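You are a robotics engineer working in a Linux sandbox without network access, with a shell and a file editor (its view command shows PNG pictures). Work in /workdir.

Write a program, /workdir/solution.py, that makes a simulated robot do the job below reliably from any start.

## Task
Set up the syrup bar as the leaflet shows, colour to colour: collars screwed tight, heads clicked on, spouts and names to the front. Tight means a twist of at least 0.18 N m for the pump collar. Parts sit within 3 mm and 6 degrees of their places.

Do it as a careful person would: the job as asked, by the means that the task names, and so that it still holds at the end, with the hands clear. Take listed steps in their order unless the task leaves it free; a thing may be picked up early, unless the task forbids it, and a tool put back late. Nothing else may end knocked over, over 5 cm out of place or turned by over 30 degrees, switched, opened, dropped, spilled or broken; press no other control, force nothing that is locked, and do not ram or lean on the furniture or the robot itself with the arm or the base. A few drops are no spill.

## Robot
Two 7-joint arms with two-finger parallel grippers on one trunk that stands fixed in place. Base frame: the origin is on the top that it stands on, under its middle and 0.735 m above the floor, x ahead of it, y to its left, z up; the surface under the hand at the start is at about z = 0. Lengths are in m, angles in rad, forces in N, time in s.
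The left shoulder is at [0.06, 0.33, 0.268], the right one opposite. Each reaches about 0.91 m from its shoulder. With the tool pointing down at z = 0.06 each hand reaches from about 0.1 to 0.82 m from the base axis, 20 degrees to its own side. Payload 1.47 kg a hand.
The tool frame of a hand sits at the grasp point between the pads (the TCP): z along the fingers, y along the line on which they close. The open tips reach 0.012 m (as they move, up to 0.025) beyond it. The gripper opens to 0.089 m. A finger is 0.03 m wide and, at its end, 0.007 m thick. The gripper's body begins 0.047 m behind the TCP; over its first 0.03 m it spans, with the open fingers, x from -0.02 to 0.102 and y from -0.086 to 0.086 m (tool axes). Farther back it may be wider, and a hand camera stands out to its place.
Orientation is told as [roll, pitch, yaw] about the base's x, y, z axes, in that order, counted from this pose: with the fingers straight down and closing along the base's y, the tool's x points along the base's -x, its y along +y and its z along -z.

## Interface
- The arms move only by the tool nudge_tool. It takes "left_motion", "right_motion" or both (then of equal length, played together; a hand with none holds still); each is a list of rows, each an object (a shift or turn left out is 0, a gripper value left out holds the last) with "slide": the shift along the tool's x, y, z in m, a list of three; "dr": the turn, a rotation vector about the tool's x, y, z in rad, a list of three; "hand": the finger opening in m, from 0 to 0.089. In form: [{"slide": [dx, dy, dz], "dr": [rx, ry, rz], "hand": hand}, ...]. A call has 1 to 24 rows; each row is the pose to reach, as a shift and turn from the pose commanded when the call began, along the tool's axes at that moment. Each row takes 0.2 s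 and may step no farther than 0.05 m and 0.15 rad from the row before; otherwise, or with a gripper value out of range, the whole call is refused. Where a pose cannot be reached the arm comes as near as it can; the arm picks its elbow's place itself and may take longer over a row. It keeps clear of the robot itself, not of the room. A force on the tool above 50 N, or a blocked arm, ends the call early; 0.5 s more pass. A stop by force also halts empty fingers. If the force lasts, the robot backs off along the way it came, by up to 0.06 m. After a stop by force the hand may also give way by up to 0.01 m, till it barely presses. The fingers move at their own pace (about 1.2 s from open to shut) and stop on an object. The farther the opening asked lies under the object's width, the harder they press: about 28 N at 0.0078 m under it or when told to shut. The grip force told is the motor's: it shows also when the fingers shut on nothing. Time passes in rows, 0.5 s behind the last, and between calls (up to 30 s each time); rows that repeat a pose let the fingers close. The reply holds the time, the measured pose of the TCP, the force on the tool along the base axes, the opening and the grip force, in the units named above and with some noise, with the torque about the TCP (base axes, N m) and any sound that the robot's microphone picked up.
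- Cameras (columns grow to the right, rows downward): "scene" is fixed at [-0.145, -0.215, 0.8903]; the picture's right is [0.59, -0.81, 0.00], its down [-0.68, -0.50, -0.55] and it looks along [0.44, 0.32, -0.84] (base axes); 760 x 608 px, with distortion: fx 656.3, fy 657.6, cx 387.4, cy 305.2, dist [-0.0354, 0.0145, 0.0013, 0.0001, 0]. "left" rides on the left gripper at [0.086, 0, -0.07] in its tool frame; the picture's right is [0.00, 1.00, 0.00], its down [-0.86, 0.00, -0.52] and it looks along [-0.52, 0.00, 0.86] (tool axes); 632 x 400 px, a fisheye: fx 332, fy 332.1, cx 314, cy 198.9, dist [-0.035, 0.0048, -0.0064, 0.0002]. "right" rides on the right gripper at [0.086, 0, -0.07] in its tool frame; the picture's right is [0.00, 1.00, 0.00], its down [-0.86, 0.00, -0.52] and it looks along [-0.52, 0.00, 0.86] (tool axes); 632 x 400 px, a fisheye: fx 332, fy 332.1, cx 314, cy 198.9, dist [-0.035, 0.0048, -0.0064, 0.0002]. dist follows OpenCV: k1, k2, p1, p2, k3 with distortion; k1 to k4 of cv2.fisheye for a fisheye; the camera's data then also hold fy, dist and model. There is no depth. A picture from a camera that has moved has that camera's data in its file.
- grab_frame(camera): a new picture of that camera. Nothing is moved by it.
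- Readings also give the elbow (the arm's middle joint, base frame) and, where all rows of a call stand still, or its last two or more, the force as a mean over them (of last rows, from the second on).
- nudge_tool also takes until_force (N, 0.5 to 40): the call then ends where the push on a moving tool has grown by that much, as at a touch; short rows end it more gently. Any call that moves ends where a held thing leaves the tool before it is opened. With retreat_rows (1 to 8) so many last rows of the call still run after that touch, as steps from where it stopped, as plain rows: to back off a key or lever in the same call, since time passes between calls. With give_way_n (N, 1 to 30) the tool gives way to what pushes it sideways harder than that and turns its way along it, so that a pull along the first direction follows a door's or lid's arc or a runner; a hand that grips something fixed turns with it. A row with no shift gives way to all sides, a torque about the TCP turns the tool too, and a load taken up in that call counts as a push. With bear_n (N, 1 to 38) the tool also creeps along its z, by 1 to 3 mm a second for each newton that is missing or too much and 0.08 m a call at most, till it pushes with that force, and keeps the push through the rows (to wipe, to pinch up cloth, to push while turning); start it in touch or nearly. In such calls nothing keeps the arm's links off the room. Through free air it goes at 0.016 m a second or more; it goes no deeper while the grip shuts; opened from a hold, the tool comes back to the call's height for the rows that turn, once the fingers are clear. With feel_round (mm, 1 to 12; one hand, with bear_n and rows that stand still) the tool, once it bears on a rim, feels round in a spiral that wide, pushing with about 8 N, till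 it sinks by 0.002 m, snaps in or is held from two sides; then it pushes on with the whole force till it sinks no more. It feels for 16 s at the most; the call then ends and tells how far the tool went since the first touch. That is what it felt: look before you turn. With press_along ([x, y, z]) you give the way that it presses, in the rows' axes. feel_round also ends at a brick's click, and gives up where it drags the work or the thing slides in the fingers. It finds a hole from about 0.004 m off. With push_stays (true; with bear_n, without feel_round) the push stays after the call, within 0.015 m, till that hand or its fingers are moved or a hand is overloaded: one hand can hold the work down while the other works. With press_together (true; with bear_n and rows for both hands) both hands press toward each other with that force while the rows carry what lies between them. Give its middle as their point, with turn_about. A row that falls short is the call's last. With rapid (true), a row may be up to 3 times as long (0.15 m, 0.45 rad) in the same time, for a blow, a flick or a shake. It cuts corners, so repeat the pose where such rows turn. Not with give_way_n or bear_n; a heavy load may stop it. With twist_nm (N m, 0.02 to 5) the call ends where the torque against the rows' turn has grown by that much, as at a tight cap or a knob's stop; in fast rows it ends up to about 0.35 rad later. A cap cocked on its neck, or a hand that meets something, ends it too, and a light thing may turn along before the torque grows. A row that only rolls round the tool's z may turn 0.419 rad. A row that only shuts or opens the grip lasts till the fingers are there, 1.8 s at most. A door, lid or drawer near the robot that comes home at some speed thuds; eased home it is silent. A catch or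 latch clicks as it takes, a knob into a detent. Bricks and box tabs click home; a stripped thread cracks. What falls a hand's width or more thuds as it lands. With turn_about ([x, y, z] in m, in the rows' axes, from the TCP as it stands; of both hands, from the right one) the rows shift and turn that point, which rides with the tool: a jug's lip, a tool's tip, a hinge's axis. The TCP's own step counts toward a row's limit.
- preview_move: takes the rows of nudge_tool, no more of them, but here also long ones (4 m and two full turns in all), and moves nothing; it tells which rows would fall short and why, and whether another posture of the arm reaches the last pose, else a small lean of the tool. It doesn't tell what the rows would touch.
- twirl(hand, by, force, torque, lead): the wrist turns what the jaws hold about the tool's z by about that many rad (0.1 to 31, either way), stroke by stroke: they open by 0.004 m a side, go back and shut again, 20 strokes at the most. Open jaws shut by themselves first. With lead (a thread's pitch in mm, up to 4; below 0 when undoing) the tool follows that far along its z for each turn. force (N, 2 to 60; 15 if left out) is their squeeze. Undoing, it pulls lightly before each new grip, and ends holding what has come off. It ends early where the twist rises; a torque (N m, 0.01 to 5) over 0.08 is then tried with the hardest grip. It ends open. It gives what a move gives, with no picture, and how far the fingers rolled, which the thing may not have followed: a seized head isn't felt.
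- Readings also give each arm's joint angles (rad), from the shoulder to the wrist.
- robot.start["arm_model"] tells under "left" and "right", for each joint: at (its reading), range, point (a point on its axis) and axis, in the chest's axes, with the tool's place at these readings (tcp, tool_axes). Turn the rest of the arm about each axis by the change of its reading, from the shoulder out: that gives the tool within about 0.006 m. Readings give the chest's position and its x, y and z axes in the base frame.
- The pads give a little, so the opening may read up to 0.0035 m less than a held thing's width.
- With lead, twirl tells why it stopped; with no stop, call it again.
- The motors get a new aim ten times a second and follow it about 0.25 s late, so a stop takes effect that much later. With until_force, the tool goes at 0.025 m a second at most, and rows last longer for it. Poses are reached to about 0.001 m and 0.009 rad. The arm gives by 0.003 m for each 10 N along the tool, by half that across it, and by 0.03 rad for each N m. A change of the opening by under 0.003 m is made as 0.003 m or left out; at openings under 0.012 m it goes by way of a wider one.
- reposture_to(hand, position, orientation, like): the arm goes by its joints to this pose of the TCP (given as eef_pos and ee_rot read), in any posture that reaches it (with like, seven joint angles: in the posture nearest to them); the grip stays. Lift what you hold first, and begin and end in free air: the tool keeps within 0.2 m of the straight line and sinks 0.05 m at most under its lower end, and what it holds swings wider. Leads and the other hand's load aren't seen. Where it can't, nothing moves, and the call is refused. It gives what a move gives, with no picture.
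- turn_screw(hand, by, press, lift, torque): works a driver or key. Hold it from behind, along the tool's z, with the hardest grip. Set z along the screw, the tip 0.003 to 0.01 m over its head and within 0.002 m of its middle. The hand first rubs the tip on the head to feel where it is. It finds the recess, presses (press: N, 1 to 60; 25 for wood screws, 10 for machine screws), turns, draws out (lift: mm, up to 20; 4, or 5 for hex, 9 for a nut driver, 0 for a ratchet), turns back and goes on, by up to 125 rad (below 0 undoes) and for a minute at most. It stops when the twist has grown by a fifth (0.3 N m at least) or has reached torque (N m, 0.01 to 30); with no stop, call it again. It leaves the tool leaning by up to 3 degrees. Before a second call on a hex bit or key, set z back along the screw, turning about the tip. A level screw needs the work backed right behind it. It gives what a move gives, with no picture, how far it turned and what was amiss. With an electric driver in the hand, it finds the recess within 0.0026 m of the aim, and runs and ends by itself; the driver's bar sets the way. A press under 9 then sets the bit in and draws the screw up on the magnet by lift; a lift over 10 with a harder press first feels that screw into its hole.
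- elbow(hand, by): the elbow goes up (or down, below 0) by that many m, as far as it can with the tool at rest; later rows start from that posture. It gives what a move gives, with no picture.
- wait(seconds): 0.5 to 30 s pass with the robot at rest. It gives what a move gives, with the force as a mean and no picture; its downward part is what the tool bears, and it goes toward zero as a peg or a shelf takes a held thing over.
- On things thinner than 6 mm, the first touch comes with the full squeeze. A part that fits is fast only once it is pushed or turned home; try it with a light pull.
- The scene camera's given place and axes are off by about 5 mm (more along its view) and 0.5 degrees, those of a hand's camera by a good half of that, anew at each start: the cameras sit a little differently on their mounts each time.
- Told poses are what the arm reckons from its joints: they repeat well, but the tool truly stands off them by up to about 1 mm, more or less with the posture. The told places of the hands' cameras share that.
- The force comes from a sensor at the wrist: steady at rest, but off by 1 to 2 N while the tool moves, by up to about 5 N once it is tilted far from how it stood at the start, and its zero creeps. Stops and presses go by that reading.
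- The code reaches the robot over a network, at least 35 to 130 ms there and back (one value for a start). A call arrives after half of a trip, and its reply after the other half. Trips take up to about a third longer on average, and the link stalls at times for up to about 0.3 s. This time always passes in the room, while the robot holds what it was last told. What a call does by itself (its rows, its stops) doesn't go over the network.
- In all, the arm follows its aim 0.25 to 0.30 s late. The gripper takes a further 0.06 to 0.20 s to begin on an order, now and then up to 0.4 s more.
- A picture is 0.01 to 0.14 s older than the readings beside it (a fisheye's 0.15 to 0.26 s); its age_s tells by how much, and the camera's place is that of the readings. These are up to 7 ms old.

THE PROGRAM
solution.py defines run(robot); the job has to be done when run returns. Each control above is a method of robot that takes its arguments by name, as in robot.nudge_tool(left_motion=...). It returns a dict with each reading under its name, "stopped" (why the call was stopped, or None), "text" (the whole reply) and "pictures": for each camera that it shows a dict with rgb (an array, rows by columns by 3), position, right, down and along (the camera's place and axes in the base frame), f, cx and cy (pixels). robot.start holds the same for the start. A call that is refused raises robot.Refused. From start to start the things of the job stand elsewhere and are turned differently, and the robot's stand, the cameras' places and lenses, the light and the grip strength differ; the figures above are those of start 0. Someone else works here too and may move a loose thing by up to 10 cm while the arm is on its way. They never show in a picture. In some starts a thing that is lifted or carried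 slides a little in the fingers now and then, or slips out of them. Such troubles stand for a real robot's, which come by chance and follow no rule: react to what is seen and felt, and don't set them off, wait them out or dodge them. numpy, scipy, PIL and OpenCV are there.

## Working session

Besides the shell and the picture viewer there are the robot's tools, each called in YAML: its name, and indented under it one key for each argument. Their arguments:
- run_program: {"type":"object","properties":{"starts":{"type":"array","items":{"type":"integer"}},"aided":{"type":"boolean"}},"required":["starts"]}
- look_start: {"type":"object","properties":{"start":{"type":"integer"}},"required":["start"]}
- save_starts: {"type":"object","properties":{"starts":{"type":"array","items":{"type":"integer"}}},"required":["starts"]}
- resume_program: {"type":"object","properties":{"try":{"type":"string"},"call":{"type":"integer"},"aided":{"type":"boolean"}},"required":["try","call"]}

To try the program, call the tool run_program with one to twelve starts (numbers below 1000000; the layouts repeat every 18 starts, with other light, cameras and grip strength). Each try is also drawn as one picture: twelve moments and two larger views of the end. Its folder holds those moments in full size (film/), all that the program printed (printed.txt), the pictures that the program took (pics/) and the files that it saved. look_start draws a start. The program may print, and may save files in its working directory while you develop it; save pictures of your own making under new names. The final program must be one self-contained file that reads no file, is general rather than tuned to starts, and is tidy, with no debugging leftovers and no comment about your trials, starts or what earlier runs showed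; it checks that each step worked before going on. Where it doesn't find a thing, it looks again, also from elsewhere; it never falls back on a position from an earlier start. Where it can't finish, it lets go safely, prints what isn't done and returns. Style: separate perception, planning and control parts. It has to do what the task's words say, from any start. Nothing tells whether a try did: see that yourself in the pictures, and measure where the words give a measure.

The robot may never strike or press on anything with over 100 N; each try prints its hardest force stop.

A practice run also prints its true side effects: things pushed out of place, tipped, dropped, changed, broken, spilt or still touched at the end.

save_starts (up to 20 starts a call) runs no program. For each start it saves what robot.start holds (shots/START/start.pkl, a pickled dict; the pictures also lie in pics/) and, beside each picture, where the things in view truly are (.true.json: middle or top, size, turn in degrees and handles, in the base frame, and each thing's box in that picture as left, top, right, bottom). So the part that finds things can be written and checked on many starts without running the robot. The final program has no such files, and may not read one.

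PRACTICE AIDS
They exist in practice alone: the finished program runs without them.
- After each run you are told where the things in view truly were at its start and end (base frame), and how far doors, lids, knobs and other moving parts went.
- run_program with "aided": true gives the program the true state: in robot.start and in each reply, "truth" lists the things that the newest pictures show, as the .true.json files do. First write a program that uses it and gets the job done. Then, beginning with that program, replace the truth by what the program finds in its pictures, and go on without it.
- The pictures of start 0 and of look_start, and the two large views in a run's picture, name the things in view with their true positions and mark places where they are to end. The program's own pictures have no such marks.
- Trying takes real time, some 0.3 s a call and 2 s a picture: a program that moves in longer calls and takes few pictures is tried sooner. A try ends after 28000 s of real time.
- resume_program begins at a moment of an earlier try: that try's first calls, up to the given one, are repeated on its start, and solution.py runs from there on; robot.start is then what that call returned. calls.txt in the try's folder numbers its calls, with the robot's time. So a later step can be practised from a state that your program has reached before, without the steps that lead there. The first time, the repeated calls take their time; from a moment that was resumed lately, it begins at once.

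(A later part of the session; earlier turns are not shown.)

```bash
cd /workdir; cat src/c_arm.py src/d_vision.py
```

```text
# ======================================================================================
# The robot's body: kinematics, and balls that cover it
# ======================================================================================

SIDES = ('left', 'right')
MIRROR = {'left': -1, 'right': 1}
SHOULDER = {'left': np.array([0.06, 0.33, 0.268]), 'right': np.array([0.06, -0.33, 0.268])}
LINK_STEPS = np.array([[0, 0, 0], [0, 0, 0], [0, 0, 0.293], [0.0525, 0, 0], [-0.0775, 0, 0.3425],
                       [0, 0, 0], [-0.076, 0, 0.097], [0, 0, 0.1498]])
JOINT_RANGE = np.array([[-3.054, -2.02, -3.054, -0.05, -3.054, -1.658, -3.054],
                        [3.054, 2.06, 3.054, 3.159, 3.054, 3.107, 3.054]])
JOINT_SPARE = np.array([[0.2, 0.05, 0.2, 0.65, 0.2, 0.1, 0.2], [0.2, 0.05, 0.2, 0.03, 0.2, 0.1, 0.2]])
TOOL = 8
WIDE_OPEN = 0.089

# link, x, y, z, radius
LINK_BALLS = np.array([
    (0, 0, 0, -.245, .06), (0, 0, 0, -.19, .055), (0, 0, 0, -.14, .052),
    (1, 0, 0, -.09, .05), (1, 0, 0, -.04, .05), (1, 0, 0, 0, .052), (1, 0, .035, 0, .052),
    (2, 0, .08, 0, .056), (2, 0, .08, .06, .048), (2, 0, .06, .115, .052), (2, 0, 0, .125, .052),
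    (2, 0, 0, .17, .05),
    (3, 0, 0, -.07, .05), (3, .005, 0, -.02, .05), (3, .0525, .005, 0, .05), (3, .0525, -.04, 0, .048),
    (4, 0, -.085, 0, .052), (4, -.03, -.085, .045, .045), (4, -.06, -.075, .085, .048),
    (4, -.0775, 0, .1, .05), (4, -.0775, -.03, .09, .05), (4, -.0775, 0, .16, .048),
    (5, 0, 0, -.14, .046), (5, 0, -.04, -.11, .03), (5, 0, -.075, -.075, .028), (5, 0, -.075, 0, .04),
    (5, 0, -.075, -.04, .03),
    (6, 0, -.025, 0, .042), (6, 0, .015, 0, .046), (6, -.076, 0, -.015, .046), (6, -.076, 0, .035, .044),
    (6, -.076, 0, .075, .042),
    (8, 0, 0, -.14, .04), (8, 0, .018, -.095, .04), (8, 0, -.018, -.095, .04),
    (8, .086, 0, -.07, .022), (8, .055, 0, -.095, .015)])
MAST_BALLS = np.array([(0, 0, .025, .052), (.04, 0, .075, .035), (-.05, 0, .075, .035), (-.125, .01, .8, .075)]
                      + [(-.16 * t, 0, .09 + .63 * t, .028) for t in np.linspace(0, 1, 16)])


def joint_turn(axis, angles):
    """Rotation matrices about y (axis 1) or z (axis 2)."""
    a, b = (2, 0) if axis == 1 else (0, 1)
    turn = np.zeros(np.shape(angles) + (3, 3))
    turn[..., axis, axis] = 1
    turn[..., a, a] = turn[..., b, b] = np.cos(angles)
    turn[..., b, a] = np.sin(angles)
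    turn[..., a, b] = -turn[..., b, a]
    return turn


def link_frames(side, joints):
    """Origins and axes of the base, the seven links and the tool, for any array of postures."""
    joints = np.asarray(joints, float)
    origins = [np.broadcast_to(SHOULDER[side], joints.shape[:-1] + (3,))]
    axes = [np.broadcast_to(np.eye(3), joints.shape[:-1] + (3, 3))]
    for i in range(7):
        origins.append(origins[-1] + axes[-1] @ LINK_STEPS[i])
        axes.append(axes[-1] @ (joint_turn(1, joints[..., i]) if i % 2
                                else joint_turn(2, MIRROR[side] * joints[..., i])))
    origins.append(origins[-1] + axes[-1] @ LINK_STEPS[7])
    axes.append(axes[-1] * [-1, -1, 1])
    return np.stack(origins, -2), np.stack(axes, -3)


def tool_at(side, joints):
    origins, axes = link_frames(side, joints)
    return pose_of(origins[TOOL], axes[TOOL])


def postures_for(side, tools):
    """Joint angles for tool poses, with the elbow up and in the arm's plane, and which of them are valid."""
    tools = np.asarray(tools)
    wrist = tools[:, :3, 3] - (LINK_STEPS[6, 2] + LINK_STEPS[7, 2]) * tools[:, :3, 2] - SHOULDER[side]
    heading, out, high = np.arctan2(wrist[:, 1], wrist[:, 0]), length(wrist[:, :2]) + LINK_STEPS[6, 0], wrist[:, 2]
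    upper, fore = LINK_STEPS[2] + LINK_STEPS[3], LINK_STEPS[4]
    span = np.hypot(out, high)

    def lean(link, other, sign):
        cosine = (link @ link + span ** 2 - other @ other) / (2 * length(link) * span)
        return np.arctan2(out, high) + sign * np.arccos(np.clip(cosine, -1, 0.999)) - np.arctan2(link[0], link[2])

    shoulder, elbow, zero = lean(upper, fore, -1), lean(fore, upper, 1), 0 * span
    roll = heading - np.arctan2(tools[:, 0, 1], -tools[:, 1, 1])
    joints = np.column_stack([MIRROR[side] * heading, shoulder, zero, elbow - shoulder, zero, np.pi - elbow,
                              MIRROR[side] * roll])
    for _ in range(12):
        origins, axes = link_frames(side, joints)
        miss = np.hstack([tools[:, :3, 3] - origins[:, TOOL],
                          turn_of(tools[:, :3, :3] @ axes[:, TOOL].transpose(0, 2, 1))])
        hinges = np.stack([axes[:, i + 1, :, 1] if i % 2 else MIRROR[side] * axes[:, i + 1, :, 2] * (i != 2)
                           for i in range(7)], 1)
        effect = np.dstack([np.cross(hinges, origins[:, TOOL:] - origins[:, 1:TOOL]), hinges])
        step = (effect @ np.linalg.solve(effect.transpose(0, 2, 1) @ effect + 1e-5 * np.eye(6), miss[..., None]))[..., 0]
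        joints += step / np.maximum(1, np.abs(step).max(1, keepdims=True) / 0.4)
    joints[:, 6] = wrap(joints[:, 6])
    inside = np.all((joints > JOINT_RANGE[0] + JOINT_SPARE[0]) & (joints < JOINT_RANGE[1] - JOINT_SPARE[1]), axis=1)
    return joints, inside & (length(miss) < 1e-3)


def fingertip(gap):
    """How far the fingers reach beyond the tool's origin."""
    return np.interp(gap, [0, 0.037, 0.052, 0.07, WIDE_OPEN], [0.025, 0.0245, 0.0225, 0.0185, 0.012])


def finger_solids(gap):
    """The fingers and their knuckles in the tool's frame."""
    tip = fingertip(gap)
    return [block('finger', width, thick, tip - back, tip - front, (0, sign * (gap / 2 + inset + thick / 2)))
            for sign in (-1, 1)
            for width, inset, thick, back, front in ((0.03, 0, 0.008, 0.045, 0), (0.02, 0.002, 0.013, 0.06, 0.022),
                                                     (0.024, 0.002, 0.032, 0.09, 0.052))]


def arm_balls(side, joints, extra=()):
    """Middles and radii of the balls that cover an arm, and of extra ones that ride on its tool."""
    balls = np.vstack([LINK_BALLS * [1, 1, MIRROR[side], 1, 1], *[(TOOL, *ball) for ball in extra]])
    origins, axes = link_frames(side, joints)
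    links = balls[:, 0].astype(int)
    return origins[..., links, :] + (axes[..., links, :, :] @ balls[:, 1:4, None])[..., 0], balls[:, 4]


def body_solids(postures, gaps, camera):
    """The robot as solids with their poses, as far as it can hide things from a camera."""
    placed = [(disc(None, 2 * r, -r, r), pose_of(at)) for *at, r in MAST_BALLS]
    for side in SIDES:
        middles, radii = arm_balls(side, postures[side])
        placed += [(disc(None, 2 * r, -r, r), pose_of(at)) for at, r, link in zip(middles, radii, LINK_BALLS[:, 0])
                   if side != camera or link < 6]
        placed += [(solid, tool_at(side, postures[side])) for solid in finger_solids(gaps[side])]
    return placed


# ======================================================================================
# Perception: pictures, outlines of models in them, fits and searches
# ======================================================================================

def ramp(values, low, high):
    return np.clip((values - low) / (high - low), 0, 1)


# How much a pixel looks like a paint, from its logarithmic red/green, green/blue and brightness
# relative to the wood of the table.
PAINTS = {
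    'red': lambda rg, gb, light: ramp(rg - 0.25 * np.maximum(gb, 0), 0.12, 0.28),
    'green': lambda rg, gb, light: ramp(np.minimum(0.75 * gb, 0) - rg, 0.14, 0.32),
    'yellow': lambda rg, gb, light: ramp(gb - 1.5 * np.maximum(np.abs(rg) - 0.17, 0), 0.1, 0.3),
    'black': lambda rg, gb, light: ramp(-gb, 0.14, 0.28) * ramp(-light, 0.05, 0.35),
    'white': lambda rg, gb, light: ramp(-gb, 0.1, 0.22) * ramp(light, -0.6, -0.3) * ramp(-np.abs(rg + 0.2), -0.3, -0.2),
    'wood': lambda rg, gb, light: ramp(-np.hypot(1.5 * rg, gb), -0.25, -0.12),
    'walnut': lambda rg, gb, light: 2.5 * np.clip(0.5 * rg - light, -0.5, 1.2),
    'shade': lambda rg, gb, light: -2.5 * light,
}
CELL = 0.004
TABLE_GRID = np.stack(np.meshgrid(np.arange(240) * CELL - 0.1, np.arange(384) * CELL - 0.56, indexing='ij'), -1)
MOUNT_SLACK = (0.004, 0.004, 0.004, 0.01, 0.01, 0.01)
EDGES_PER_VIEW = 120      # more edge points of one thing in one view than this tell nothing new


class View:
    """A picture, its camera, and the parts of the robot that may hide things in it."""

    def __init__(self, picture, mount, robot_solids):
        self.told = pose_of(picture['position'],
                            Rotation.from_matrix(np.column_stack(
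                                [picture['right'], picture['down'], picture['along']])).as_matrix())
        self.mount, self.robot_solids = mount, robot_solids
        self.fisheye = picture.get('model') == 'fisheye'
        self.focal = np.array([picture['f'], picture.get('fy', picture['f'])])
        self.centre = np.array([picture['cx'], picture['cy']])
        self.dist = np.array(picture.get('dist', np.zeros(5)), float)
        self.rgb = cv2.GaussianBlur(np.asarray(picture['rgb'], np.float32), (0, 0), 0.7)
        self.size = np.array(self.rgb.shape[1::-1])
        logs = np.log(self.rgb + 8)
        tones = np.dstack([logs[..., 0] - logs[..., 1], logs[..., 1] - logs[..., 2], logs[..., 1]])
        self.tones = tones - self.wood_tone(tones[::3, ::3].reshape(-1, 3))
        self.maps = {}

    @staticmethod
    def wood_tone(tones):
        wood = np.array([0.26, 0.37, 4.75], np.float32)
        for width in (0.16, 0.12, 0.1):
            near = tones[(length(tones[:, :2] - wood[:2]) < width) & (tones[:, 2] > 4.0)]
            if len(near) > 300:
                wood = np.median(near, axis=0)
        return wood

    @property
    def pose(self):
        return self.told @ self.mount

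    def paint(self, name):
        if name not in self.maps:
            self.maps[name] = PAINTS[name](*np.moveaxis(self.tones, 2, 0)).astype(np.float32)
        return self.maps[name]

    def project(self, points):
        """Pixels of points; those behind or far beside the camera land well outside the picture."""
        pose, k = self.pose, self.dist
        local = (points - pose[:3, 3]) @ pose[:3, :3]
        radius = length(local[..., :2])[..., None] + 1e-12
        angle = np.arctan2(radius, local[..., 2:])
        if self.fisheye:
            t = angle ** 2
            flat = local[..., :2] / radius * angle * (1 + t * (k[0] + t * (k[1] + t * (k[2] + t * k[3]))))
        else:
            flat = local[..., :2] / radius * np.tan(np.minimum(angle, 1.0))
            t = (flat ** 2).sum(-1, keepdims=True)
            flat = (flat * (1 + t * (k[0] + t * (k[1] + t * k[4])) + 2 * (flat @ k[[3, 2]])[..., None])
                    + t * k[[3, 2]])
        return self.centre + self.focal * np.where(angle < 1.05, flat, 3.0)

    def on_level(self, pixels, height):
        """Where the lines of sight of pixels meet a level plane."""
        undistort = cv2.fisheye.undistortPoints if self.fisheye else cv2.undistortPoints
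        flat = undistort(((pixels - self.centre) / self.focal).reshape(-1, 1, 2), np.eye(3), self.dist)[:, 0]
        rays = np.column_stack([flat, np.ones(len(flat))]) @ self.pose[:3, :3].T
        return self.pose[:3, 3] + rays * (height - self.pose[2, 3]) / np.minimum(rays[:, 2:], -1e-3)

    def shows(self, pixels):
        return np.all((pixels > 3) & (pixels < self.size - 4), axis=-1)

    def sample(self, image, pixels):
        """Values of an image at a two-dimensional array of pixels."""
        return cv2.remap(image, pixels.astype(np.float32), None, cv2.INTER_LINEAR, borderMode=cv2.BORDER_REPLICATE)


class Outline:
    """The points of a thing's silhouette that should show as edges in a view."""

    def __init__(self, thing, pose, view, scenery, spacing=3.0, above=-1.0):
        eye = view.pose[:3, 3]
        traces = {k: self.trace(carry(pose, solid.corners), eye, spacing / view.focal[0])
                  for k, solid in enumerate(thing.solids) if solid.paint}
        points, outward = (np.vstack(part) for part in zip(*traces.values()))
        source = np.concatenate([[k] * len(trace[0]) for k, trace in traces.items()])
        paints = np.array([str(solid.paint) for solid in thing.solids])[source]
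        outward *= length(points - eye)[:, None] / view.focal[0]
        own = Obstacles([(solid, pose) for solid in thing.solids])
        free = self.unhidden(own, eye, points + 1.5 * outward, paints, source) & (points[:, 2] > above)
        self.whole = max(free.sum(), 1)
        free &= view.shows(view.project(points))
        for step in (0.0, 3.0):
            free[free] = self.unhidden(scenery, eye, (points + step * outward)[free], paints[free])
        self.view, self.points, self.paints = view, points[free], paints[free]
        self.pixels = view.project(self.points)
        self.slopes = np.stack([view.project(self.points + 1e-4 * axis) - self.pixels
                                for axis in np.eye(3)], -1) / 1e-4
        tangents = np.einsum('nij,nj->ni', self.slopes, np.cross(self.points - eye, outward[free]))
        self.normals = unit(tangents[:, ::-1] * [1, -1])

    @staticmethod
    def trace(corners, eye, spacing):
        """Points round a convex body as seen from the eye, and the way out from it at each."""
        ahead = unit(corners.mean(0) - eye)
        across = unit(np.cross(ahead, [0.1, 0.9, 0.4]))
        local = (corners - eye) @ np.column_stack([across, np.cross(ahead, across), ahead])
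        flat = local[:, :2] / np.maximum(local[:, 2:], 0.01)
        ring = corners[cv2.convexHull(flat.astype(np.float32), returnPoints=False)[:, 0]]
        ring = np.vstack([ring, ring[:1]])
        rays = unit(ring - eye)
        run = np.concatenate([[0], np.cumsum(length(np.diff(rays, axis=0)))])
        count = int(np.clip(run[-1] / spacing, 8, 150))
        marks = (np.arange(count) + 0.5) * run[-1] / count
        side = np.searchsorted(run, marks) - 1
        points = np.column_stack([np.interp(marks, run, ring[:, i]) for i in range(3)])
        return points, unit(np.cross(rays[side + 1], rays[side]))

    @staticmethod
    def unhidden(obstacles, eye, points, paints, source=None):
        """Nothing stands before the points, and what lies behind them has another paint."""
        if not obstacles.solids:
            return np.ones(len(points), bool)
        entry = obstacles.entries(eye, points)
        if source is not None:
            entry[np.arange(len(points)), source] = np.inf
        first = entry.min(1)
        behind = np.array([str(solid.paint) for solid in obstacles.solids])[entry.argmin(1)]
        alike = (behind == paints) | (behind == 'finger') & (paints == 'black')
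        return np.isinf(first) | ((1 - first) * length(points - eye) < 0.004) & ~alike

    def contrast(self, pixels, width=2.0):
        """How much more each point's paint shows inside than outside; pixels is (points, tries, 2)."""
        result = np.zeros(pixels.shape[:2])
        for name in set(self.paints):
            mine, image = self.paints == name, self.view.paint(name)
            step = width * self.normals[mine, None]
            result[mine] = self.view.sample(image, pixels[mine] - step) - self.view.sample(image, pixels[mine] + step)
        return np.clip(result, -0.5, 1)

    def edges(self, reach):
        """How far out from each point its edge lies in the picture (pixels), and how clearly."""
        steps = np.arange(-reach - 1, reach + 1.25, 0.5)
        line = self.pixels[:, None] + steps[:, None] * self.normals[:, None]
        tangents = self.normals[:, None, ::-1] * [1, -1]
        colours = sum(self.view.sample(self.view.rgb, line + k * tangents) for k in (-1, 0, 1)) / 3
        change = length(colours[:, 2:] - colours[:, :-2])
        peaks = (change[:, 1:-1] >= change[:, :-2]) & (change[:, 1:-1] > change[:, 2:])
        clear = (ramp(change[:, 1:-1] / (length(colours[:, 2:-2]) + 30), 0.01, 0.07)
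                 * np.maximum(self.contrast(line[:, 2:-2]), 0) * peaks)
        best = (clear * change[:, 1:-1] ** 0.5 * np.exp(-0.5 * (steps[2:-2] / reach) ** 2)).argmax(1)
        rows = np.arange(len(best))
        before, top, after = (change[rows, best + k] for k in range(3))
        between = (after - before) / np.maximum(2 * (2 * top - before - after), 1e-6)
        return steps[best + 2] + 0.5 * np.clip(between, -0.5, 0.5), clear[rows, best]

    def effect(self, frame):
        """Pixels that the points move outward for shifts along and turns about the axes of a frame."""
        pull = np.einsum('ni,nij->nj', self.normals, self.slopes)
        return np.hstack([pull @ frame[:3, :3], np.cross(self.points - frame[:3, 3], pull) @ frame[:3, :3]])


def scenery_for(thing, view, things):
    return Obstacles(view.robot_solids + [placed for other in things if other is not thing for placed in other.placed()])


def adjust(movable, views, things, slack, mounts=(), reaches=(6, 4, 3, 2, 2), axes=np.eye(3)):
    """Moves things, and camera mounts, until the outlines lie on the edges in the views.

    slack: how far a thing may be off along and about the given axes (six numbers).
    """
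    spread = np.array(list(slack) * len(movable) + list(MOUNT_SLACK) * len(mounts)) + 1e-9
    moved = np.zeros(len(spread))
    for reach in reaches:
        frames = [pose_of(thing.pose[:3, 3], axes) for thing in movable]
        rows, misses, weights = [], [], []
        for (k, thing), view in itertools.product(enumerate(movable), views):
            outline = Outline(thing, thing.pose, view, scenery_for(thing, view, things))
            if len(outline.points) < 8:
                continue
            row = np.zeros((len(outline.points), len(spread)))
            row[:, 6 * k:6 * k + 6] = outline.effect(frames[k])
            for m, mount in enumerate(mounts, len(movable)):
                if view.mount is mount:
                    row[:, 6 * m:6 * m + 6] = -outline.effect(view.pose)
            miss, clear = outline.edges(reach)
            rows.append(row * spread)
            misses.append(miss)
            weights.append(clear * min(1.0, EDGES_PER_VIEW / len(miss)))
        if not rows:
            return
        rows, misses, weights = np.vstack(rows), np.concatenate(misses), np.concatenate(weights)
        step = np.zeros(len(spread))
        for scale in np.geomspace(reach, reach / 4, 5):
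            weighted = rows.T * weights / (1 + ((misses - rows @ step) / scale) ** 2) ** 2
            step = np.linalg.solve(weighted @ rows + np.eye(len(step)), weighted @ misses - moved)
        moved += step
        changes = [pose_of(*np.split(part, 2)) for part in (step * spread).reshape(-1, 6)]
        for thing, frame, change in zip(movable, frames, changes):
            thing.pose = frame @ change @ inverse(frame) @ thing.pose
        for mount, change in zip(mounts, changes[len(movable):]):
            mount[:] = mount @ change


def support(thing, views, things):
    """The share of a thing's outline that shows as it should, and how many whole outlines were in view."""
    shown = seen = 0.0
    for view in views:
        outline = Outline(thing, thing.pose, view, scenery_for(thing, view, things))
        if len(outline.points):
            shown += outline.edges(2)[1].sum() / outline.whole
            seen += len(outline.points) / outline.whole
    return shown / max(seen, 1e-6), seen


def top_view(views, things, paint, height):
    """The paint on a level over the table, averaged over the views, and how many views see each cell."""
    points = np.dstack([TABLE_GRID, np.full(TABLE_GRID.shape[:2], height)])
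    sparse = points[2::4, 2::4]
    total, count = np.zeros((2, *points.shape[:2]), np.float32)
    for view in views:
        pixels = view.project(points)
        entry = scenery_for(None, view, things).entries(view.pose[:3, 3], sparse.reshape(-1, 3))
        hidden = (entry.min(1, initial=np.inf) < 0.99).reshape(sparse.shape[:2])
        seen = view.shows(pixels) & ~hidden.repeat(4, 0).repeat(4, 1)
        total += seen * np.clip(view.sample(view.paint(paint), pixels), 0, 1)
        count += seen
    return total / np.maximum(count, 1), count


def footprint_filter(thing, rest):
    """A filter for top views: positive under the thing in this rest, negative on a rim round it."""
    solids = [carry(rest, solid.corners)[:, 1::-1] for solid in thing.solids if solid.paint]
    half = int(np.abs(np.vstack(solids)).max() / CELL) + 7
    under = np.zeros((2 * half + 1, 2 * half + 1), np.uint8)
    for corners in solids:
        cv2.fillConvexPoly(under, cv2.convexHull(np.round(corners / CELL + half).astype(np.int32)), 1)
    rim = cv2.dilate(under, np.ones((11, 11))) - cv2.dilate(under, np.ones((3, 3)))
    return under / under.sum() - rim / rim.sum()


def guesses(thing, views, things, rests, allowed, most=6):
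    """Poses worth a closer look: where the top view shows the thing's paint in about its shape."""
    painted = [solid for solid in thing.solids if solid.paint]
    height = np.mean([carry(rests[0], solid.frame[:3, 3])[2] + solid.half[2] / 2 for solid in painted[:3]])
    paint, _ = top_view(views, [other for other in things if other is not thing], painted[0].paint, height)
    scores = np.array([cv2.filter2D(paint, -1, footprint_filter(thing, rest)) for rest in rests]) * allowed
    poses = []
    for _ in range(most):
        _, i, j = np.unravel_index(scores.argmax(), scores.shape)
        here = scores[:, max(i - 2, 0):i + 3, max(j - 2, 0):j + 3].max((1, 2))
        if here.max() < 0.06:
            break
        keep = here > (0.9 if thing.kind == 'caddy' else 0.5) * here.max()
        poses += [shifted(rest, (*TABLE_GRID[i, j], 0)) for rest in itertools.compress(rests, keep)]
        scores[:, length(TABLE_GRID - TABLE_GRID[i, j]) < max(0.03, painted[0].half[0])] = 0
    return poses


def best_match(thing, views, things, poses, span=0.02, above=-1.0):
    """The pose, near one of those given, whose outline has the best contrast in the views; and its score."""
    steps = np.linspace(-span, span, 17)
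    shifts = np.stack(np.meshgrid(steps, steps, indexing='ij'), -1).reshape(-1, 2)
    sceneries = [scenery_for(thing, view, things) for view in views]
    best = 0.0, None
    for pose in poses:
        total, seen = np.zeros((17, 17)), 0.0
        for view, scenery in zip(views, sceneries):
            if not view.shows(view.project(carry(pose, thing.solids[0].corners))).any():
                continue
            scale = view.focal[0] / apart(view.pose, pose)
            outline = Outline(thing, pose, view, scenery, max(3.0, span * scale / 4), above)
            if len(outline.points):
                pixels = outline.pixels[:, None] + (outline.slopes[..., :2] @ shifts.T).transpose(0, 2, 1)
                score = outline.contrast(pixels, max(2.0, span * scale / 8)).sum(0).reshape(17, 17) / outline.whole
                total += 0.8 * cv2.dilate(score, np.ones((3, 3))) + 0.2 * score
                seen += len(outline.points) / outline.whole
        if total.max() / (seen + 0.3) > best[0]:
            best = total.max() / (seen + 0.3), shifted(pose, (*shifts[total.argmax()], 0))
    return best


def find_wall(views, things, facing):
    """The pose of the wall that ends the table in about this direction, or None."""
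    wood, count = top_view(views, things, 'wood', 0.0)
    known = cv2.erode((count > 0).astype(np.uint8), np.ones((5, 5))) > 0
    slope = np.dstack(np.gradient(cv2.GaussianBlur(wood, (0, 0), 1)))[known]
    best = 0.15 / CELL, None
    for angle in facing + np.radians(np.arange(-15, 15.5, 0.5)):
        normal = np.array([np.cos(angle), np.sin(angle)])
        cells = np.maximum(TABLE_GRID[known] @ normal / CELL, 0).round().astype(int)
        drop = np.convolve(np.bincount(cells, -slope @ normal), np.ones(5), 'same')
        drop[:int(0.5 / CELL)] = 0
        if drop.max() > best[0]:
            best = drop.max(), flat_pose(*(normal * drop.argmax() * CELL), angle - np.pi / 2)
    return best[1]
```

```bash
cd /workdir; cat src/f_planning.py dev.py dv.py e8.py e11.py base.py truth.py
```

```text
# ======================================================================================
# Planning: grasps, clearances and paths
# ======================================================================================

class Grip(NamedTuple):
    height: float       # of the pinch, on the part's axis
    depth: float        # of the pinch, beyond the tool's origin
    floor: float        # the fingertips stay above this
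    width: float
    opening: float
    squeeze: float      # the opening asked for to hold it
    yaws: tuple         # of the tool about the part's axis
    leans: tuple        # of the tool about the closing line, best first; below 0 lowers the camera
    fits: tuple         # the yaws at which the part fits its seat
    hover: float        # height above its seat at which it is clear of it


ROUND = tuple(np.arange(12) * np.pi / 6)
SQUARE = ROUND[::3]
GRIPS = {
    'bottle': Grip(0.082, 0.013, 0.05, 0.0495, 0.076, 0.0, SQUARE, (0, -0.25, 0.25, -0.45, 0.45, -0.65, 0.65), SQUARE, 0.04),
    'pump': Grip(0.011, 0.019, 0.0045, 0.0147, 0.035, 0.0, ROUND, (0, -0.25, 0.25), ROUND, 0.12),
    'collar': Grip(0.009, 0.017, 0.002, 0.037, 0.056, 0.0, ROUND, (0, -0.25, 0.25), ROUND, 0.066),
    'head': Grip(0.021, 0.007, 0.003, 0.0255, 0.045, 0.0, np.pi / 2 * np.array([1, -1, 0.8, 1.2, -0.8, -1.2]),
                 (0, -0.25, 0.25), (0,), 0.025),
    'card': Grip(0.037, 0.0145, 0.02, 0.052, 0.066, 0.0505, (np.pi / 2, -np.pi / 2),
                 (-0.45, -0.3, -0.6, -0.15, 0.6, 0.45, 0.8), (0,), 0.024),
}
OVER_ALL = 0.215        # nothing on the table but the leaflet is this high
ROOMY = 0.015           # more clearance than this earns nothing


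def tool_down(x, y, z, yaw, lean=0.0):
    return flat_pose(x, y, yaw, z) @ pose_of(turn=TOOL_DOWN) @ pose_of(turn=(0, lean, 0))


def grasps_of(kind):
    """Tool poses in a part's frame, each with a price for being less handy."""
    grip = GRIPS[kind]
    for yaw, (rank, lean) in itertools.product(grip.yaws, enumerate(grip.leans)):
        dip = (fingertip(grip.width) - grip.depth) * np.cos(lean) + 0.015 * abs(np.sin(lean))
        yield tool_down(0, 0, max(grip.height, grip.floor + dip), yaw, lean) @ pose_of((0, 0, -grip.depth)), 0.2 * rank


def finger_balls(gap):
    tip = fingertip(gap)
    return [(x, sign * (gap / 2 + out), tip - back, radius) for sign in (-1, 1)
            for xs, out, back, radius in (((-0.011, 0, 0.011), 0.004, 0.0045, 0.0045), ((-0.011, 0.011), 0.004, 0.014, 0.005),
                                          ((-0.007, 0.007), 0.008, 0.028, 0.009), ((-0.007, 0.007), 0.008, 0.043, 0.009),
                                          ((0,), 0.019, 0.064, 0.017), ((0,), 0.022, 0.085, 0.02))
            for x in xs]


def load_balls(thing, in_hand):
    """Balls in the tool's frame that cover a held part."""
    balls = []
    for solid in thing.solids:
        radius = length(solid.half[:2]) if solid.corner < solid.half[0] else solid.half[0]
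        balls += [(*carry(in_hand @ solid.frame, (0, 0, z)), radius)
                  for z in np.linspace(-1, 1, 5) * max(solid.half[2] - radius / 2, 0)]
    return balls


def travel_pose(tool, balls):
    """The tool pose raised until the fingers and their load pass over everything."""
    lowest = min(carry(tool, ball[:3])[2] - ball[3] for ball in balls)
    return raised(tool, max(OVER_ALL - lowest, 0.03))


def rest_posture(side, heading, radius=0.27, height=0.4, roll=0.0):
    """A high posture; the heading counts outward from straight ahead."""
    heading = -MIRROR[side] * heading
    x, y = SHOULDER[side][:2] + radius * np.array([np.cos(heading), np.sin(heading)])
    return postures_for(side, [tool_down(x, y, height, heading + np.pi - MIRROR[side] * roll)])[0][0]


def other(side):
    return SIDES[1 - SIDES.index(side)]


class Space:
    """The room that one arm has among the things, with the other arm at a given posture."""

    def __init__(self, side, things, other_posture, riding):
        """riding: the balls of the fingers and of what they hold."""
        self.side, self.riding = side, riding
        self.obstacles = Obstacles([placed for thing in things for placed in thing.placed()])
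        middles, radii = arm_balls(other(side), other_posture, finger_balls(WIDE_OPEN))
        self.bodies = np.vstack([np.column_stack([middles, radii]), MAST_BALLS])
        self.links = np.concatenate([LINK_BALLS[:, 0], np.full(len(riding), TOOL + 1)])
        self.spare = np.select([self.links < TOOL, self.links == TOOL], [0.01, 0.004], 0.0)

    def clearance(self, postures):
        """The least gap round the arm at each posture."""
        middles, radii = arm_balls(self.side, postures, self.riding)
        moving, low, far = self.links >= 2, self.links <= 2, self.links >= 5
        radii, spared = radii, radii + self.spare
        things = np.minimum(self.obstacles.distance(middles), middles[..., 2]) - spared
        bodies = (cdist(middles.reshape(-1, 3), self.bodies[:, :3]) - self.bodies[:, 3]).min(1) - 0.008
        bodies = bodies.reshape(things.shape) - spared
        itself = length(middles[:, far, None] - middles[:, None, low]) - radii[far, None] - radii[low] - 0.02
        return np.minimum(np.minimum(things, bodies)[:, moving].min(1), itself.min((1, 2)))

    def rate(self, columns):
        """For lists of tool poses: the postures along each and its price, which is inf where it is not clear."""
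        columns = np.asarray(columns)
        joints, valid = postures_for(self.side, columns.reshape(-1, 4, 4))
        gap = np.full(len(joints), -1.0)
        if valid.any():
            gap[valid] = self.clearance(joints[valid])
        joints, gap = joints.reshape(*columns.shape[:2], 7), gap.reshape(columns.shape[:2]).min(1)
        price = (2 * (1 - np.minimum(gap / ROOMY, 1)) + 2 * ramp(np.abs(joints[..., 6]).max(1), 2.0, 2.9) ** 2
                 + ramp(joints[..., 3].max(1), 2.9, 3.15) + 0.6 * ramp(-joints[..., 3].min(1), -1.9, -0.7)
                 + ramp(np.abs(joints[..., 4]).max(1), 0.8, 2.0))
        smooth = np.abs(np.diff(joints, axis=1)).max((1, 2), initial=0) < 1.0
        return joints, np.where((gap > 0) & smooth, price, np.inf)

    def path(self, start, goal):
        """Postures that lead from start to goal with room to spare, or None."""
        start, goal = np.asarray(start), np.asarray(goal)
        needed = min(ROOMY, *(self.clearance(np.array([start, goal])) - 0.003))
        routes = [[goal]]
        for radius, height in ((0.42, 0.42), (0.3, 0.42), (0.2, 0.42), (0.2, 0.32), (0.3, 0.5), (0.16, 0.5)):
            bent = rest_posture(self.side, 0, radius, height) * [0, 1, 1, 1, 1, 1, 0]
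            leave, arrive = (bent + end * [1, 0, 0, 0, 0, 0, 1] for end in (start, goal))
            routes += [[(leave + arrive) / 2, goal], [leave, goal], [arrive, goal], [leave, arrive, goal]]
        for route in routes:
            legs = list(zip([start] + route, route))
            swept = np.vstack([np.linspace(a, b, 2 + int(np.abs(b - a) @ SWEEP / 0.012)) for a, b in legs])
            if self.clearance(swept).min() >= needed:
                return [stop for a, b in legs for stop in np.linspace(a, b, 2 + int(np.abs(b - a)[:6].max()))[1:]]
        return None


SWEEP = np.array([0.5, 0.5, 0.3, 0.3, 0.2, 0.2, 0.08])      # about how far a radian of each joint moves the hand


def column(low, high):
    """Poses on the way straight up from low to high, closer together near the bottom."""
    return [raised(low, share * (high[2, 3] - low[2, 3])) for share in (0, 0.08, 0.2, 0.4, 0.7, 1)]
import glob,json,pickle,sys,time
from mont import mont
def lib(*names):
    g={}
    for f in sorted(glob.glob('/workdir/src/*.py')):
        if not names or f.split('/')[-1][0] in names: exec(compile(open(f).read(),f,'exec'),g)
    return g
def picture(f):
    import cv2
    f=f.replace('.png',''); c=json.load(open(f+'.json')); c['rgb']=cv2.imread(f+'.png')[...,::-1].copy(); return c
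from dev import *
import numpy as np, cv2
globals().update(lib())
def finger_scene(pic,gap):
    if pic['model']!='fisheye': return []
    v=View(pic,np.eye(4),[]); c=np.sqrt(1-.5155**2)
    cam=pose_of((.086,0,-.07),np.column_stack([[0,1,0],[-c,0,-.5155],[-.5155,0,c]]))
    T=v.told@inverse(cam); return [(s,T) for s in finger_solids(gap)]
def mk(f,mount=None,gap=.089):
    p=picture(f); v=View(p,np.eye(4) if mount is None else mount,finger_scene(p,gap)); v.name=f.split('/')[-1]; v.raw=p['rgb']; return v
def draw(view,things,scale=3,box=None,reach=3,others=(),fingers=False,gamma=.75):
    im=np.clip(255*(view.raw[...,::-1]/255.)**gamma,0,255).astype(np.uint8); im=cv2.resize(im,None,fx=scale,fy=scale,interpolation=cv2.INTER_CUBIC)
    allp=[]
    for t in things:
        sc=Obstacles(view.robot_solids+[p for o in list(things)+list(others) if o is not t for p in o.placed()])
        o=Outline(t,t.pose,view,sc)
        if not len(o.points): continue
        d,w=o.edges(reach); allp.append(o.pixels)
        for p,n,di,wi in zip(o.pixels,o.normals,d,w):
            a=((p+.5)*scale-.5); cv2.circle(im,tuple((a*8).astype(int)),8,(255,255,0),-1,cv2.LINE_AA,3)
            if wi>.2: b=((p+di*n+.5)*scale-.5); cv2.circle(im,tuple((b*8).astype(int)),8,(255,0,255),-1,cv2.LINE_AA,3)
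    if fingers:
        for s,T in view.robot_solids:
            P,_=Outline.trace(carry(T,s.corners),view.pose[:3,3],.005); cv2.polylines(im,[((view.project(P)+.5)*scale).astype(np.int32)],True,(0,255,0),1)
    if box:
        c=np.vstack(allp).mean(0)*scale if allp else (0,0); x=int(np.clip(c[0]-box/2,0,im.shape[1]-box)); y=int(np.clip(c[1]-box/2,0,im.shape[0]-box)); im=im[y:y+box,x:x+box]
    im=im[::-1,::-1].copy() if view.fisheye else im.copy()
    cv2.putText(im,getattr(view,'name',''),(4,14),0,.45,(255,255,255),1); return im
def from_truth(t):
    n=t['name']; col=n.split()[0] if n.split()[0] in COLOURS else None
    kind={'bottle':'bottle','pump':'pump','collar':'collar','head':'head','card':'card','caddy':'caddy'}[n.split()[-1]]
    a=np.radians(t['yaw']); c=np.array(t['centre']); z=t['foot_top_z'][0]+(0.108 if kind=='pump' else 0)
    T=flat_pose(c[0],c[1],a,z)
    if kind=='head': T=T@pose_of((0,.016,0))
    return Thing(kind,col,T)
np.set_printoptions(precision=2,suppress=True,linewidth=200)
def resid(things,views,allt):
    for t in things:
        R=[]
        for v in views:
            o=Outline(t,t.pose,v,scenery_for(t,v,allt))
            if len(o.points)>8:
                d,w=o.edges(2); R.append(np.c_[d,w])
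        if R:
            R=np.vstack(R); w=R[:,1]; print(f'  {str(t):14s} n {len(R):5d} clear {w.mean():.2f} mean {np.average(R[:,0],weights=w+1e-9):+.2f} rms {np.sqrt(np.average(R[:,0]**2,weights=w+1e-9)):.2f}',end=' '); print((t.pose[:3,3]-t.p0[:3,3])*1000,round(np.degrees(wrap(yaw_of(t.pose)-yaw_of(t.p0))),1))
def mshow(m): print('mount',m[:3,3]*1000,np.degrees(turn_of(m)))
def racks(T):
    out=[]
    for kind,k2 in (('pump','rack'),('card','holder')):
        P=np.array([t.pose[:2,3] for t in T if t.kind==kind])
        if len(P)<3: continue
        d=np.linalg.svd(P-P.mean(0))[2][0]; out.append(Thing(k2,None,flat_pose(*P.mean(0),np.arctan2(d[1],d[0]))))
    return out
def startviews(s,cams=('scene','left','right')):
    d=pickle.load(open(f'shots/{s}/start.pkl','rb')); V=[]
    for c in cams:
        v=View(d['pictures'][c],np.eye(4),body_solids({h:d[h+'_joint angles'] for h in SIDES},{h:d[h+'_finger_gap'] for h in SIDES},c)); v.name=f'{s} {c}'; v.raw=d['pictures'][c]['rgb']; V.append(v)
    return V
from dv import *
from truth import truth
def yaws(n,period,z=0): return [flat_pose(0,0,a,z) for a in np.arange(n)*period/n]
RESTS=dict(caddy=yaws(72,2*np.pi),bottle=yaws(6,np.pi/2),card=yaws(18,np.pi,.005),head=yaws(24,2*np.pi),pump=yaws(1,0,.12),collar=yaws(1,0))
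ABOVE=dict(card=.016,pump=.12)
for s in map(int,sys.argv[1:]):
    V=startviews(s); L=Thing('leaflet'); t0=time.time(); TT=[from_truth(t) for t in truth(s)]
    sc,L.pose=best_match(L,V,[],[flat_pose(x,y,a) for x in np.arange(.38,.6,.08) for y in np.arange(-.04,.3,.08) for a in np.radians(np.arange(-110,-69,4))],.048)
    A=[L]; out=''
    for kind in ('caddy','bottle','card','head','pump','collar'):
        for c in ([None] if kind=='caddy' else [None]*3 if kind=='collar' else COLOURS):
            t=Thing(kind,c); g=guesses(t,V,A,RESTS[kind],TABLE_GRID[...,0]>0.03)
            sc,t.pose=best_match(t,V,A,g,above=ABOVE.get(kind,-1))
            if t.pose is None: out+=f' {kind[:3]}:none'; continue
            e=min(apart(t.pose,o.pose) for o in TT if str(o)==str(t))*1000
            out+=f' {kind[:3]}:{sc:.2f}/{e:.0f}'+('!!' if e>12 else '')
            if sc>.3: A.append(t)
    print(s,round(time.time()-t0),out)
from dv import *
from truth import truth
ROOM=pickle.load(open('room.pkl','rb'))
def seat(caddy,kind,i):
    z=dict(bottle=.014,pump=.136,collar=.123,head=.167,card=.024)[kind]
    return caddy.pose@pose_of((PLACES[i],SLOT_Y if kind=='card' else POCKET_Y,z))
def plan(part,target,A):
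    grip=GRIPS[part.kind]; rest=[t for t in A if t is not part]; best=(np.inf,); why=[]
    G=list(grasps_of(part.kind))
    for side in SIDES:
        sp=Space(side,rest,rest_posture(other(side),.8),finger_balls(grip.opening))
        def col(pose,g): return column(pose@g,travel_pose(pose@g,finger_balls(grip.opening)+load_balls(part,inverse(g))))
        q,pick=sp.rate([col(part.pose,g) for g,_ in G]); ok=np.flatnonzero(np.isfinite(pick))
        q2,place=sp.rate([col(target@flat_pose(0,0,f),g) for g,_ in G for f in grip.fits]); place=place.reshape(len(G),-1)
        why.append((len(ok),int(np.isfinite(place.min(1)).sum())))
        tot=pick+place.min(1)+[p for _,p in G]; k=tot.argmin()
        if tot[k]<best[0]: best=(tot[k],side,grip.leans[k%len(grip.leans)],q[k,-1],q2.reshape(len(G),-1,6,7)[k,place[k].argmin(),-1],G[k][0])
    return best,why
for s in map(int,sys.argv[1:]):
    T=[from_truth(t) for t in truth(s)]; A=T+racks(T)+[Thing(k,None,p) for k,p in zip(('leaflet','wall','wall'),ROOM[s])]
    caddy=[t for t in T if t.kind=='caddy'][0]; out=''; t0=time.time()
    for kind in GRIPS:
        P=[t for t in T if t.kind==kind]; P.sort(key=lambda t:COLOURS.index(t.colour) if t.colour else 0); out+=' |'
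        for i,p in enumerate(P):
            tg=seat(caddy,kind,i); b,why=plan(p,tg,A)
            if len(b)==1: out+=f' FAIL{why}'
            else:
                sp=Space(b[1],[t for t in A if t is not p],rest_posture(other(b[1]),.8),finger_balls(GRIPS[kind].width)+load_balls(p,inverse(b[5])))
                path=sp.path(b[3],b[4])
                out+=f' {b[1][0]}{b[0]:.1f}'+(f'/{b[2]}' if b[2]!=GRIPS[kind].leans[0] else '')+('NOPATH' if path is None else '')
            p.pose=tg
    print(s,round(time.time()-t0),out,flush=True)
import numpy as np, cv2, pickle, time
from scipy.spatial.transform import Rotation as Rot
R0=np.diag([-1.,1.,-1.])
def Rof(rpy): return Rot.from_euler('xyz',rpy).as_matrix()@R0
def rpy_of(R): return Rot.from_matrix(R@R0).as_euler('xyz')
def wrap(a,p=2*np.pi): return (a+p/2)%p-p/2
class Bot:
    def __init__(s,robot):
        s.r=robot; s.last=robot.start; s.cmd={}; s.n={}; s.truth={}
        s.upd(robot.start)
        for h in('left','right'): s.sync(h)
    def upd(s,r):
        ts=r.get('truth') or []
        if any(t['name']=='pump collar' for t in ts): s.collars=[t for t in ts if t['name']=='pump collar']
        for t in ts: s.truth[t['name']]=t
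    def sync(s,h): s.cmd[h]=s.pose(h); s.n[h]=1
    def pose(s,h): return np.array(s.last[h+'_eef_pos'],float),Rof(s.last[h+'_ee_rot'])
    def call(s,name,**k):
        r=getattr(s.r,name)(**k)
        if 'left_eef_pos' in r: s.last=r
        s.upd(r)
        return r
    def extra(s):
        return {k:v for k,v in s.last.items() if not(k.startswith(('left_','right_','chest')) or k in('text','truth','pictures','time','stopped') or 'joints allow' in k) or k in ('left_mean forceX',) or k.startswith(('left hand','right hand'))}
    def show(s,h,tag=''):
        l=s.last
        print(tag,'t',l['time'],'p',l[h+'_eef_pos'],'r',l[h+'_ee_rot'],'F',l[h+'_wrist_force'],'T',l[h+'_ft_torque'],'gap',l[h+'_finger_gap'],l[h+'_grip_force'],'stop',(l['stopped'] or '')[:70],{k:v for k,v in s.extra().items() if not k.startswith('stopped in')})
    def move(s,h,p=None,R=None,gap=None,step=0.04,rstep=0.14,hold=0,**k):
        p0,Ra=s.cmd[h]
        p=p0 if p is None else np.array(p,float)
        R=Ra if R is None else (Rof(R) if np.ndim(R)==1 else R)
        d=Ra.T@(p-p0); w=Rot.from_matrix(Ra.T@R).as_rotvec()
        n=int(max(1,np.ceil(np.linalg.norm(d)/step),np.ceil(np.linalg.norm(w)/rstep)))
        m=min(n,24-hold)
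        rows=[dict(slide=(d*i/n).tolist(),dr=(w*i/n).tolist()) for i in range(1,m+1)]
        if gap is not None:
            for r in rows: r['hand']=gap
        rows+= [rows[-1]]*hold
        r=s.call('nudge_tool',**{h+'_motion':rows},**k)
        pc,Rc=p0+Ra@d*m/n,Ra@Rot.from_rotvec(w*m/n).as_matrix()
        q,Q=s.pose(h); e=Rot.from_matrix(Q@Rc.T).as_rotvec()
        if r['stopped'] or 'bear_n' in k or 'give_way_n' in k or np.linalg.norm(q-pc)>.004 or np.linalg.norm(e)>.03:
            if not r['stopped'] and not k: s.show(h,'SHORT')
            s.sync(h); return r
        if np.linalg.norm(r[h+'_wrist_force'])<4:
            s.n[h]+=1; g=1/s.n[h]; pc=pc+g*(q-pc); Rc=Rot.from_rotvec(g*e).as_matrix()@Rc
        s.cmd[h]=pc,Rc
        if m<n: return s.move(h,p,R,gap,step,rstep,hold,**k)
        return r
    def dz(s,h,d,**k): return s.move(h,s.cmd[h][0]+[0,0,d],**k)
    def toz(s,h,z,**k): return s.move(h,[*s.cmd[h][0][:2],z],**k)
    def grip(s,h,gap):
        return s.call('nudge_tool',**{h+'_motion':[dict(hand=gap)]})
    def pic(s,c):
        r=s.call('grab_frame',camera=c); return r['pictures'][c]
    def T(s,n):
        t=s.truth[n]; return np.array(t['centre']),np.radians(t['yaw'])
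    def spot(s,i,y=0.017):
        c,a=s.T('syrup caddy'); x=(i-1)*.08
        return c[:2]+x*np.array([np.cos(a),np.sin(a)])+y*np.array([-np.sin(a),np.cos(a)])
COL=['yellow','red','green']
def best_yaw(h,p,ys,pref=0):
    return min(ys,key=lambda y:abs(planar(h,p,y)[6]-pref))
def rep(b,h,p,yaw):
    q=planar(h,p,yaw)
    b.call('reposture_to',hand=h,position=[float(x) for x in p],orientation=[0,0,float(wrap(yaw))],like=q.tolist())
    b.cmd[h]=np.array(p,float),Rof([0,0,yaw]); b.n[h]=5
    if b.last['stopped'] or b.extra(): b.show(h,'REP')
def tr(b,n):
    t=b.truth[n]; print('   ',n,t['centre'],t['yaw'],t['tilt'],t['foot_top_z'])
import json,glob
def truth(s):
    out=[]
    for c in ('scene','left','right'):
        for t in json.load(open(f'shots/{s}/pics/000_{c}.true.json'))['things']:
            if not any(o['name']==t['name'] and o['centre']==t['centre'] for o in out): out.append(t)
    return out
if __name__=='__main__':
    import pickle
    for s in range(18):
        T=truth(s); d=pickle.load(open(f'shots/{s}/start.pkl','rb'))
        print(s,'L',d['left_eef_pos'],'R',d['right_eef_pos'],'sh',d['arm_model']['left']['point'][0],d['chest position'],len(T))
        print('   ','; '.join('%s %.0f,%.0f,%d'%(t['name'].replace('syrup ','').replace('pump head','head').replace('name ','').replace('pump collar','col').replace('yellow ','Y').replace('green ','G').replace('red ','R'),t['centre'][0]*1000,t['centre'][1]*1000,t['yaw']) for t in sorted(T,key=lambda t:t['name'].split()[-1])))
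```

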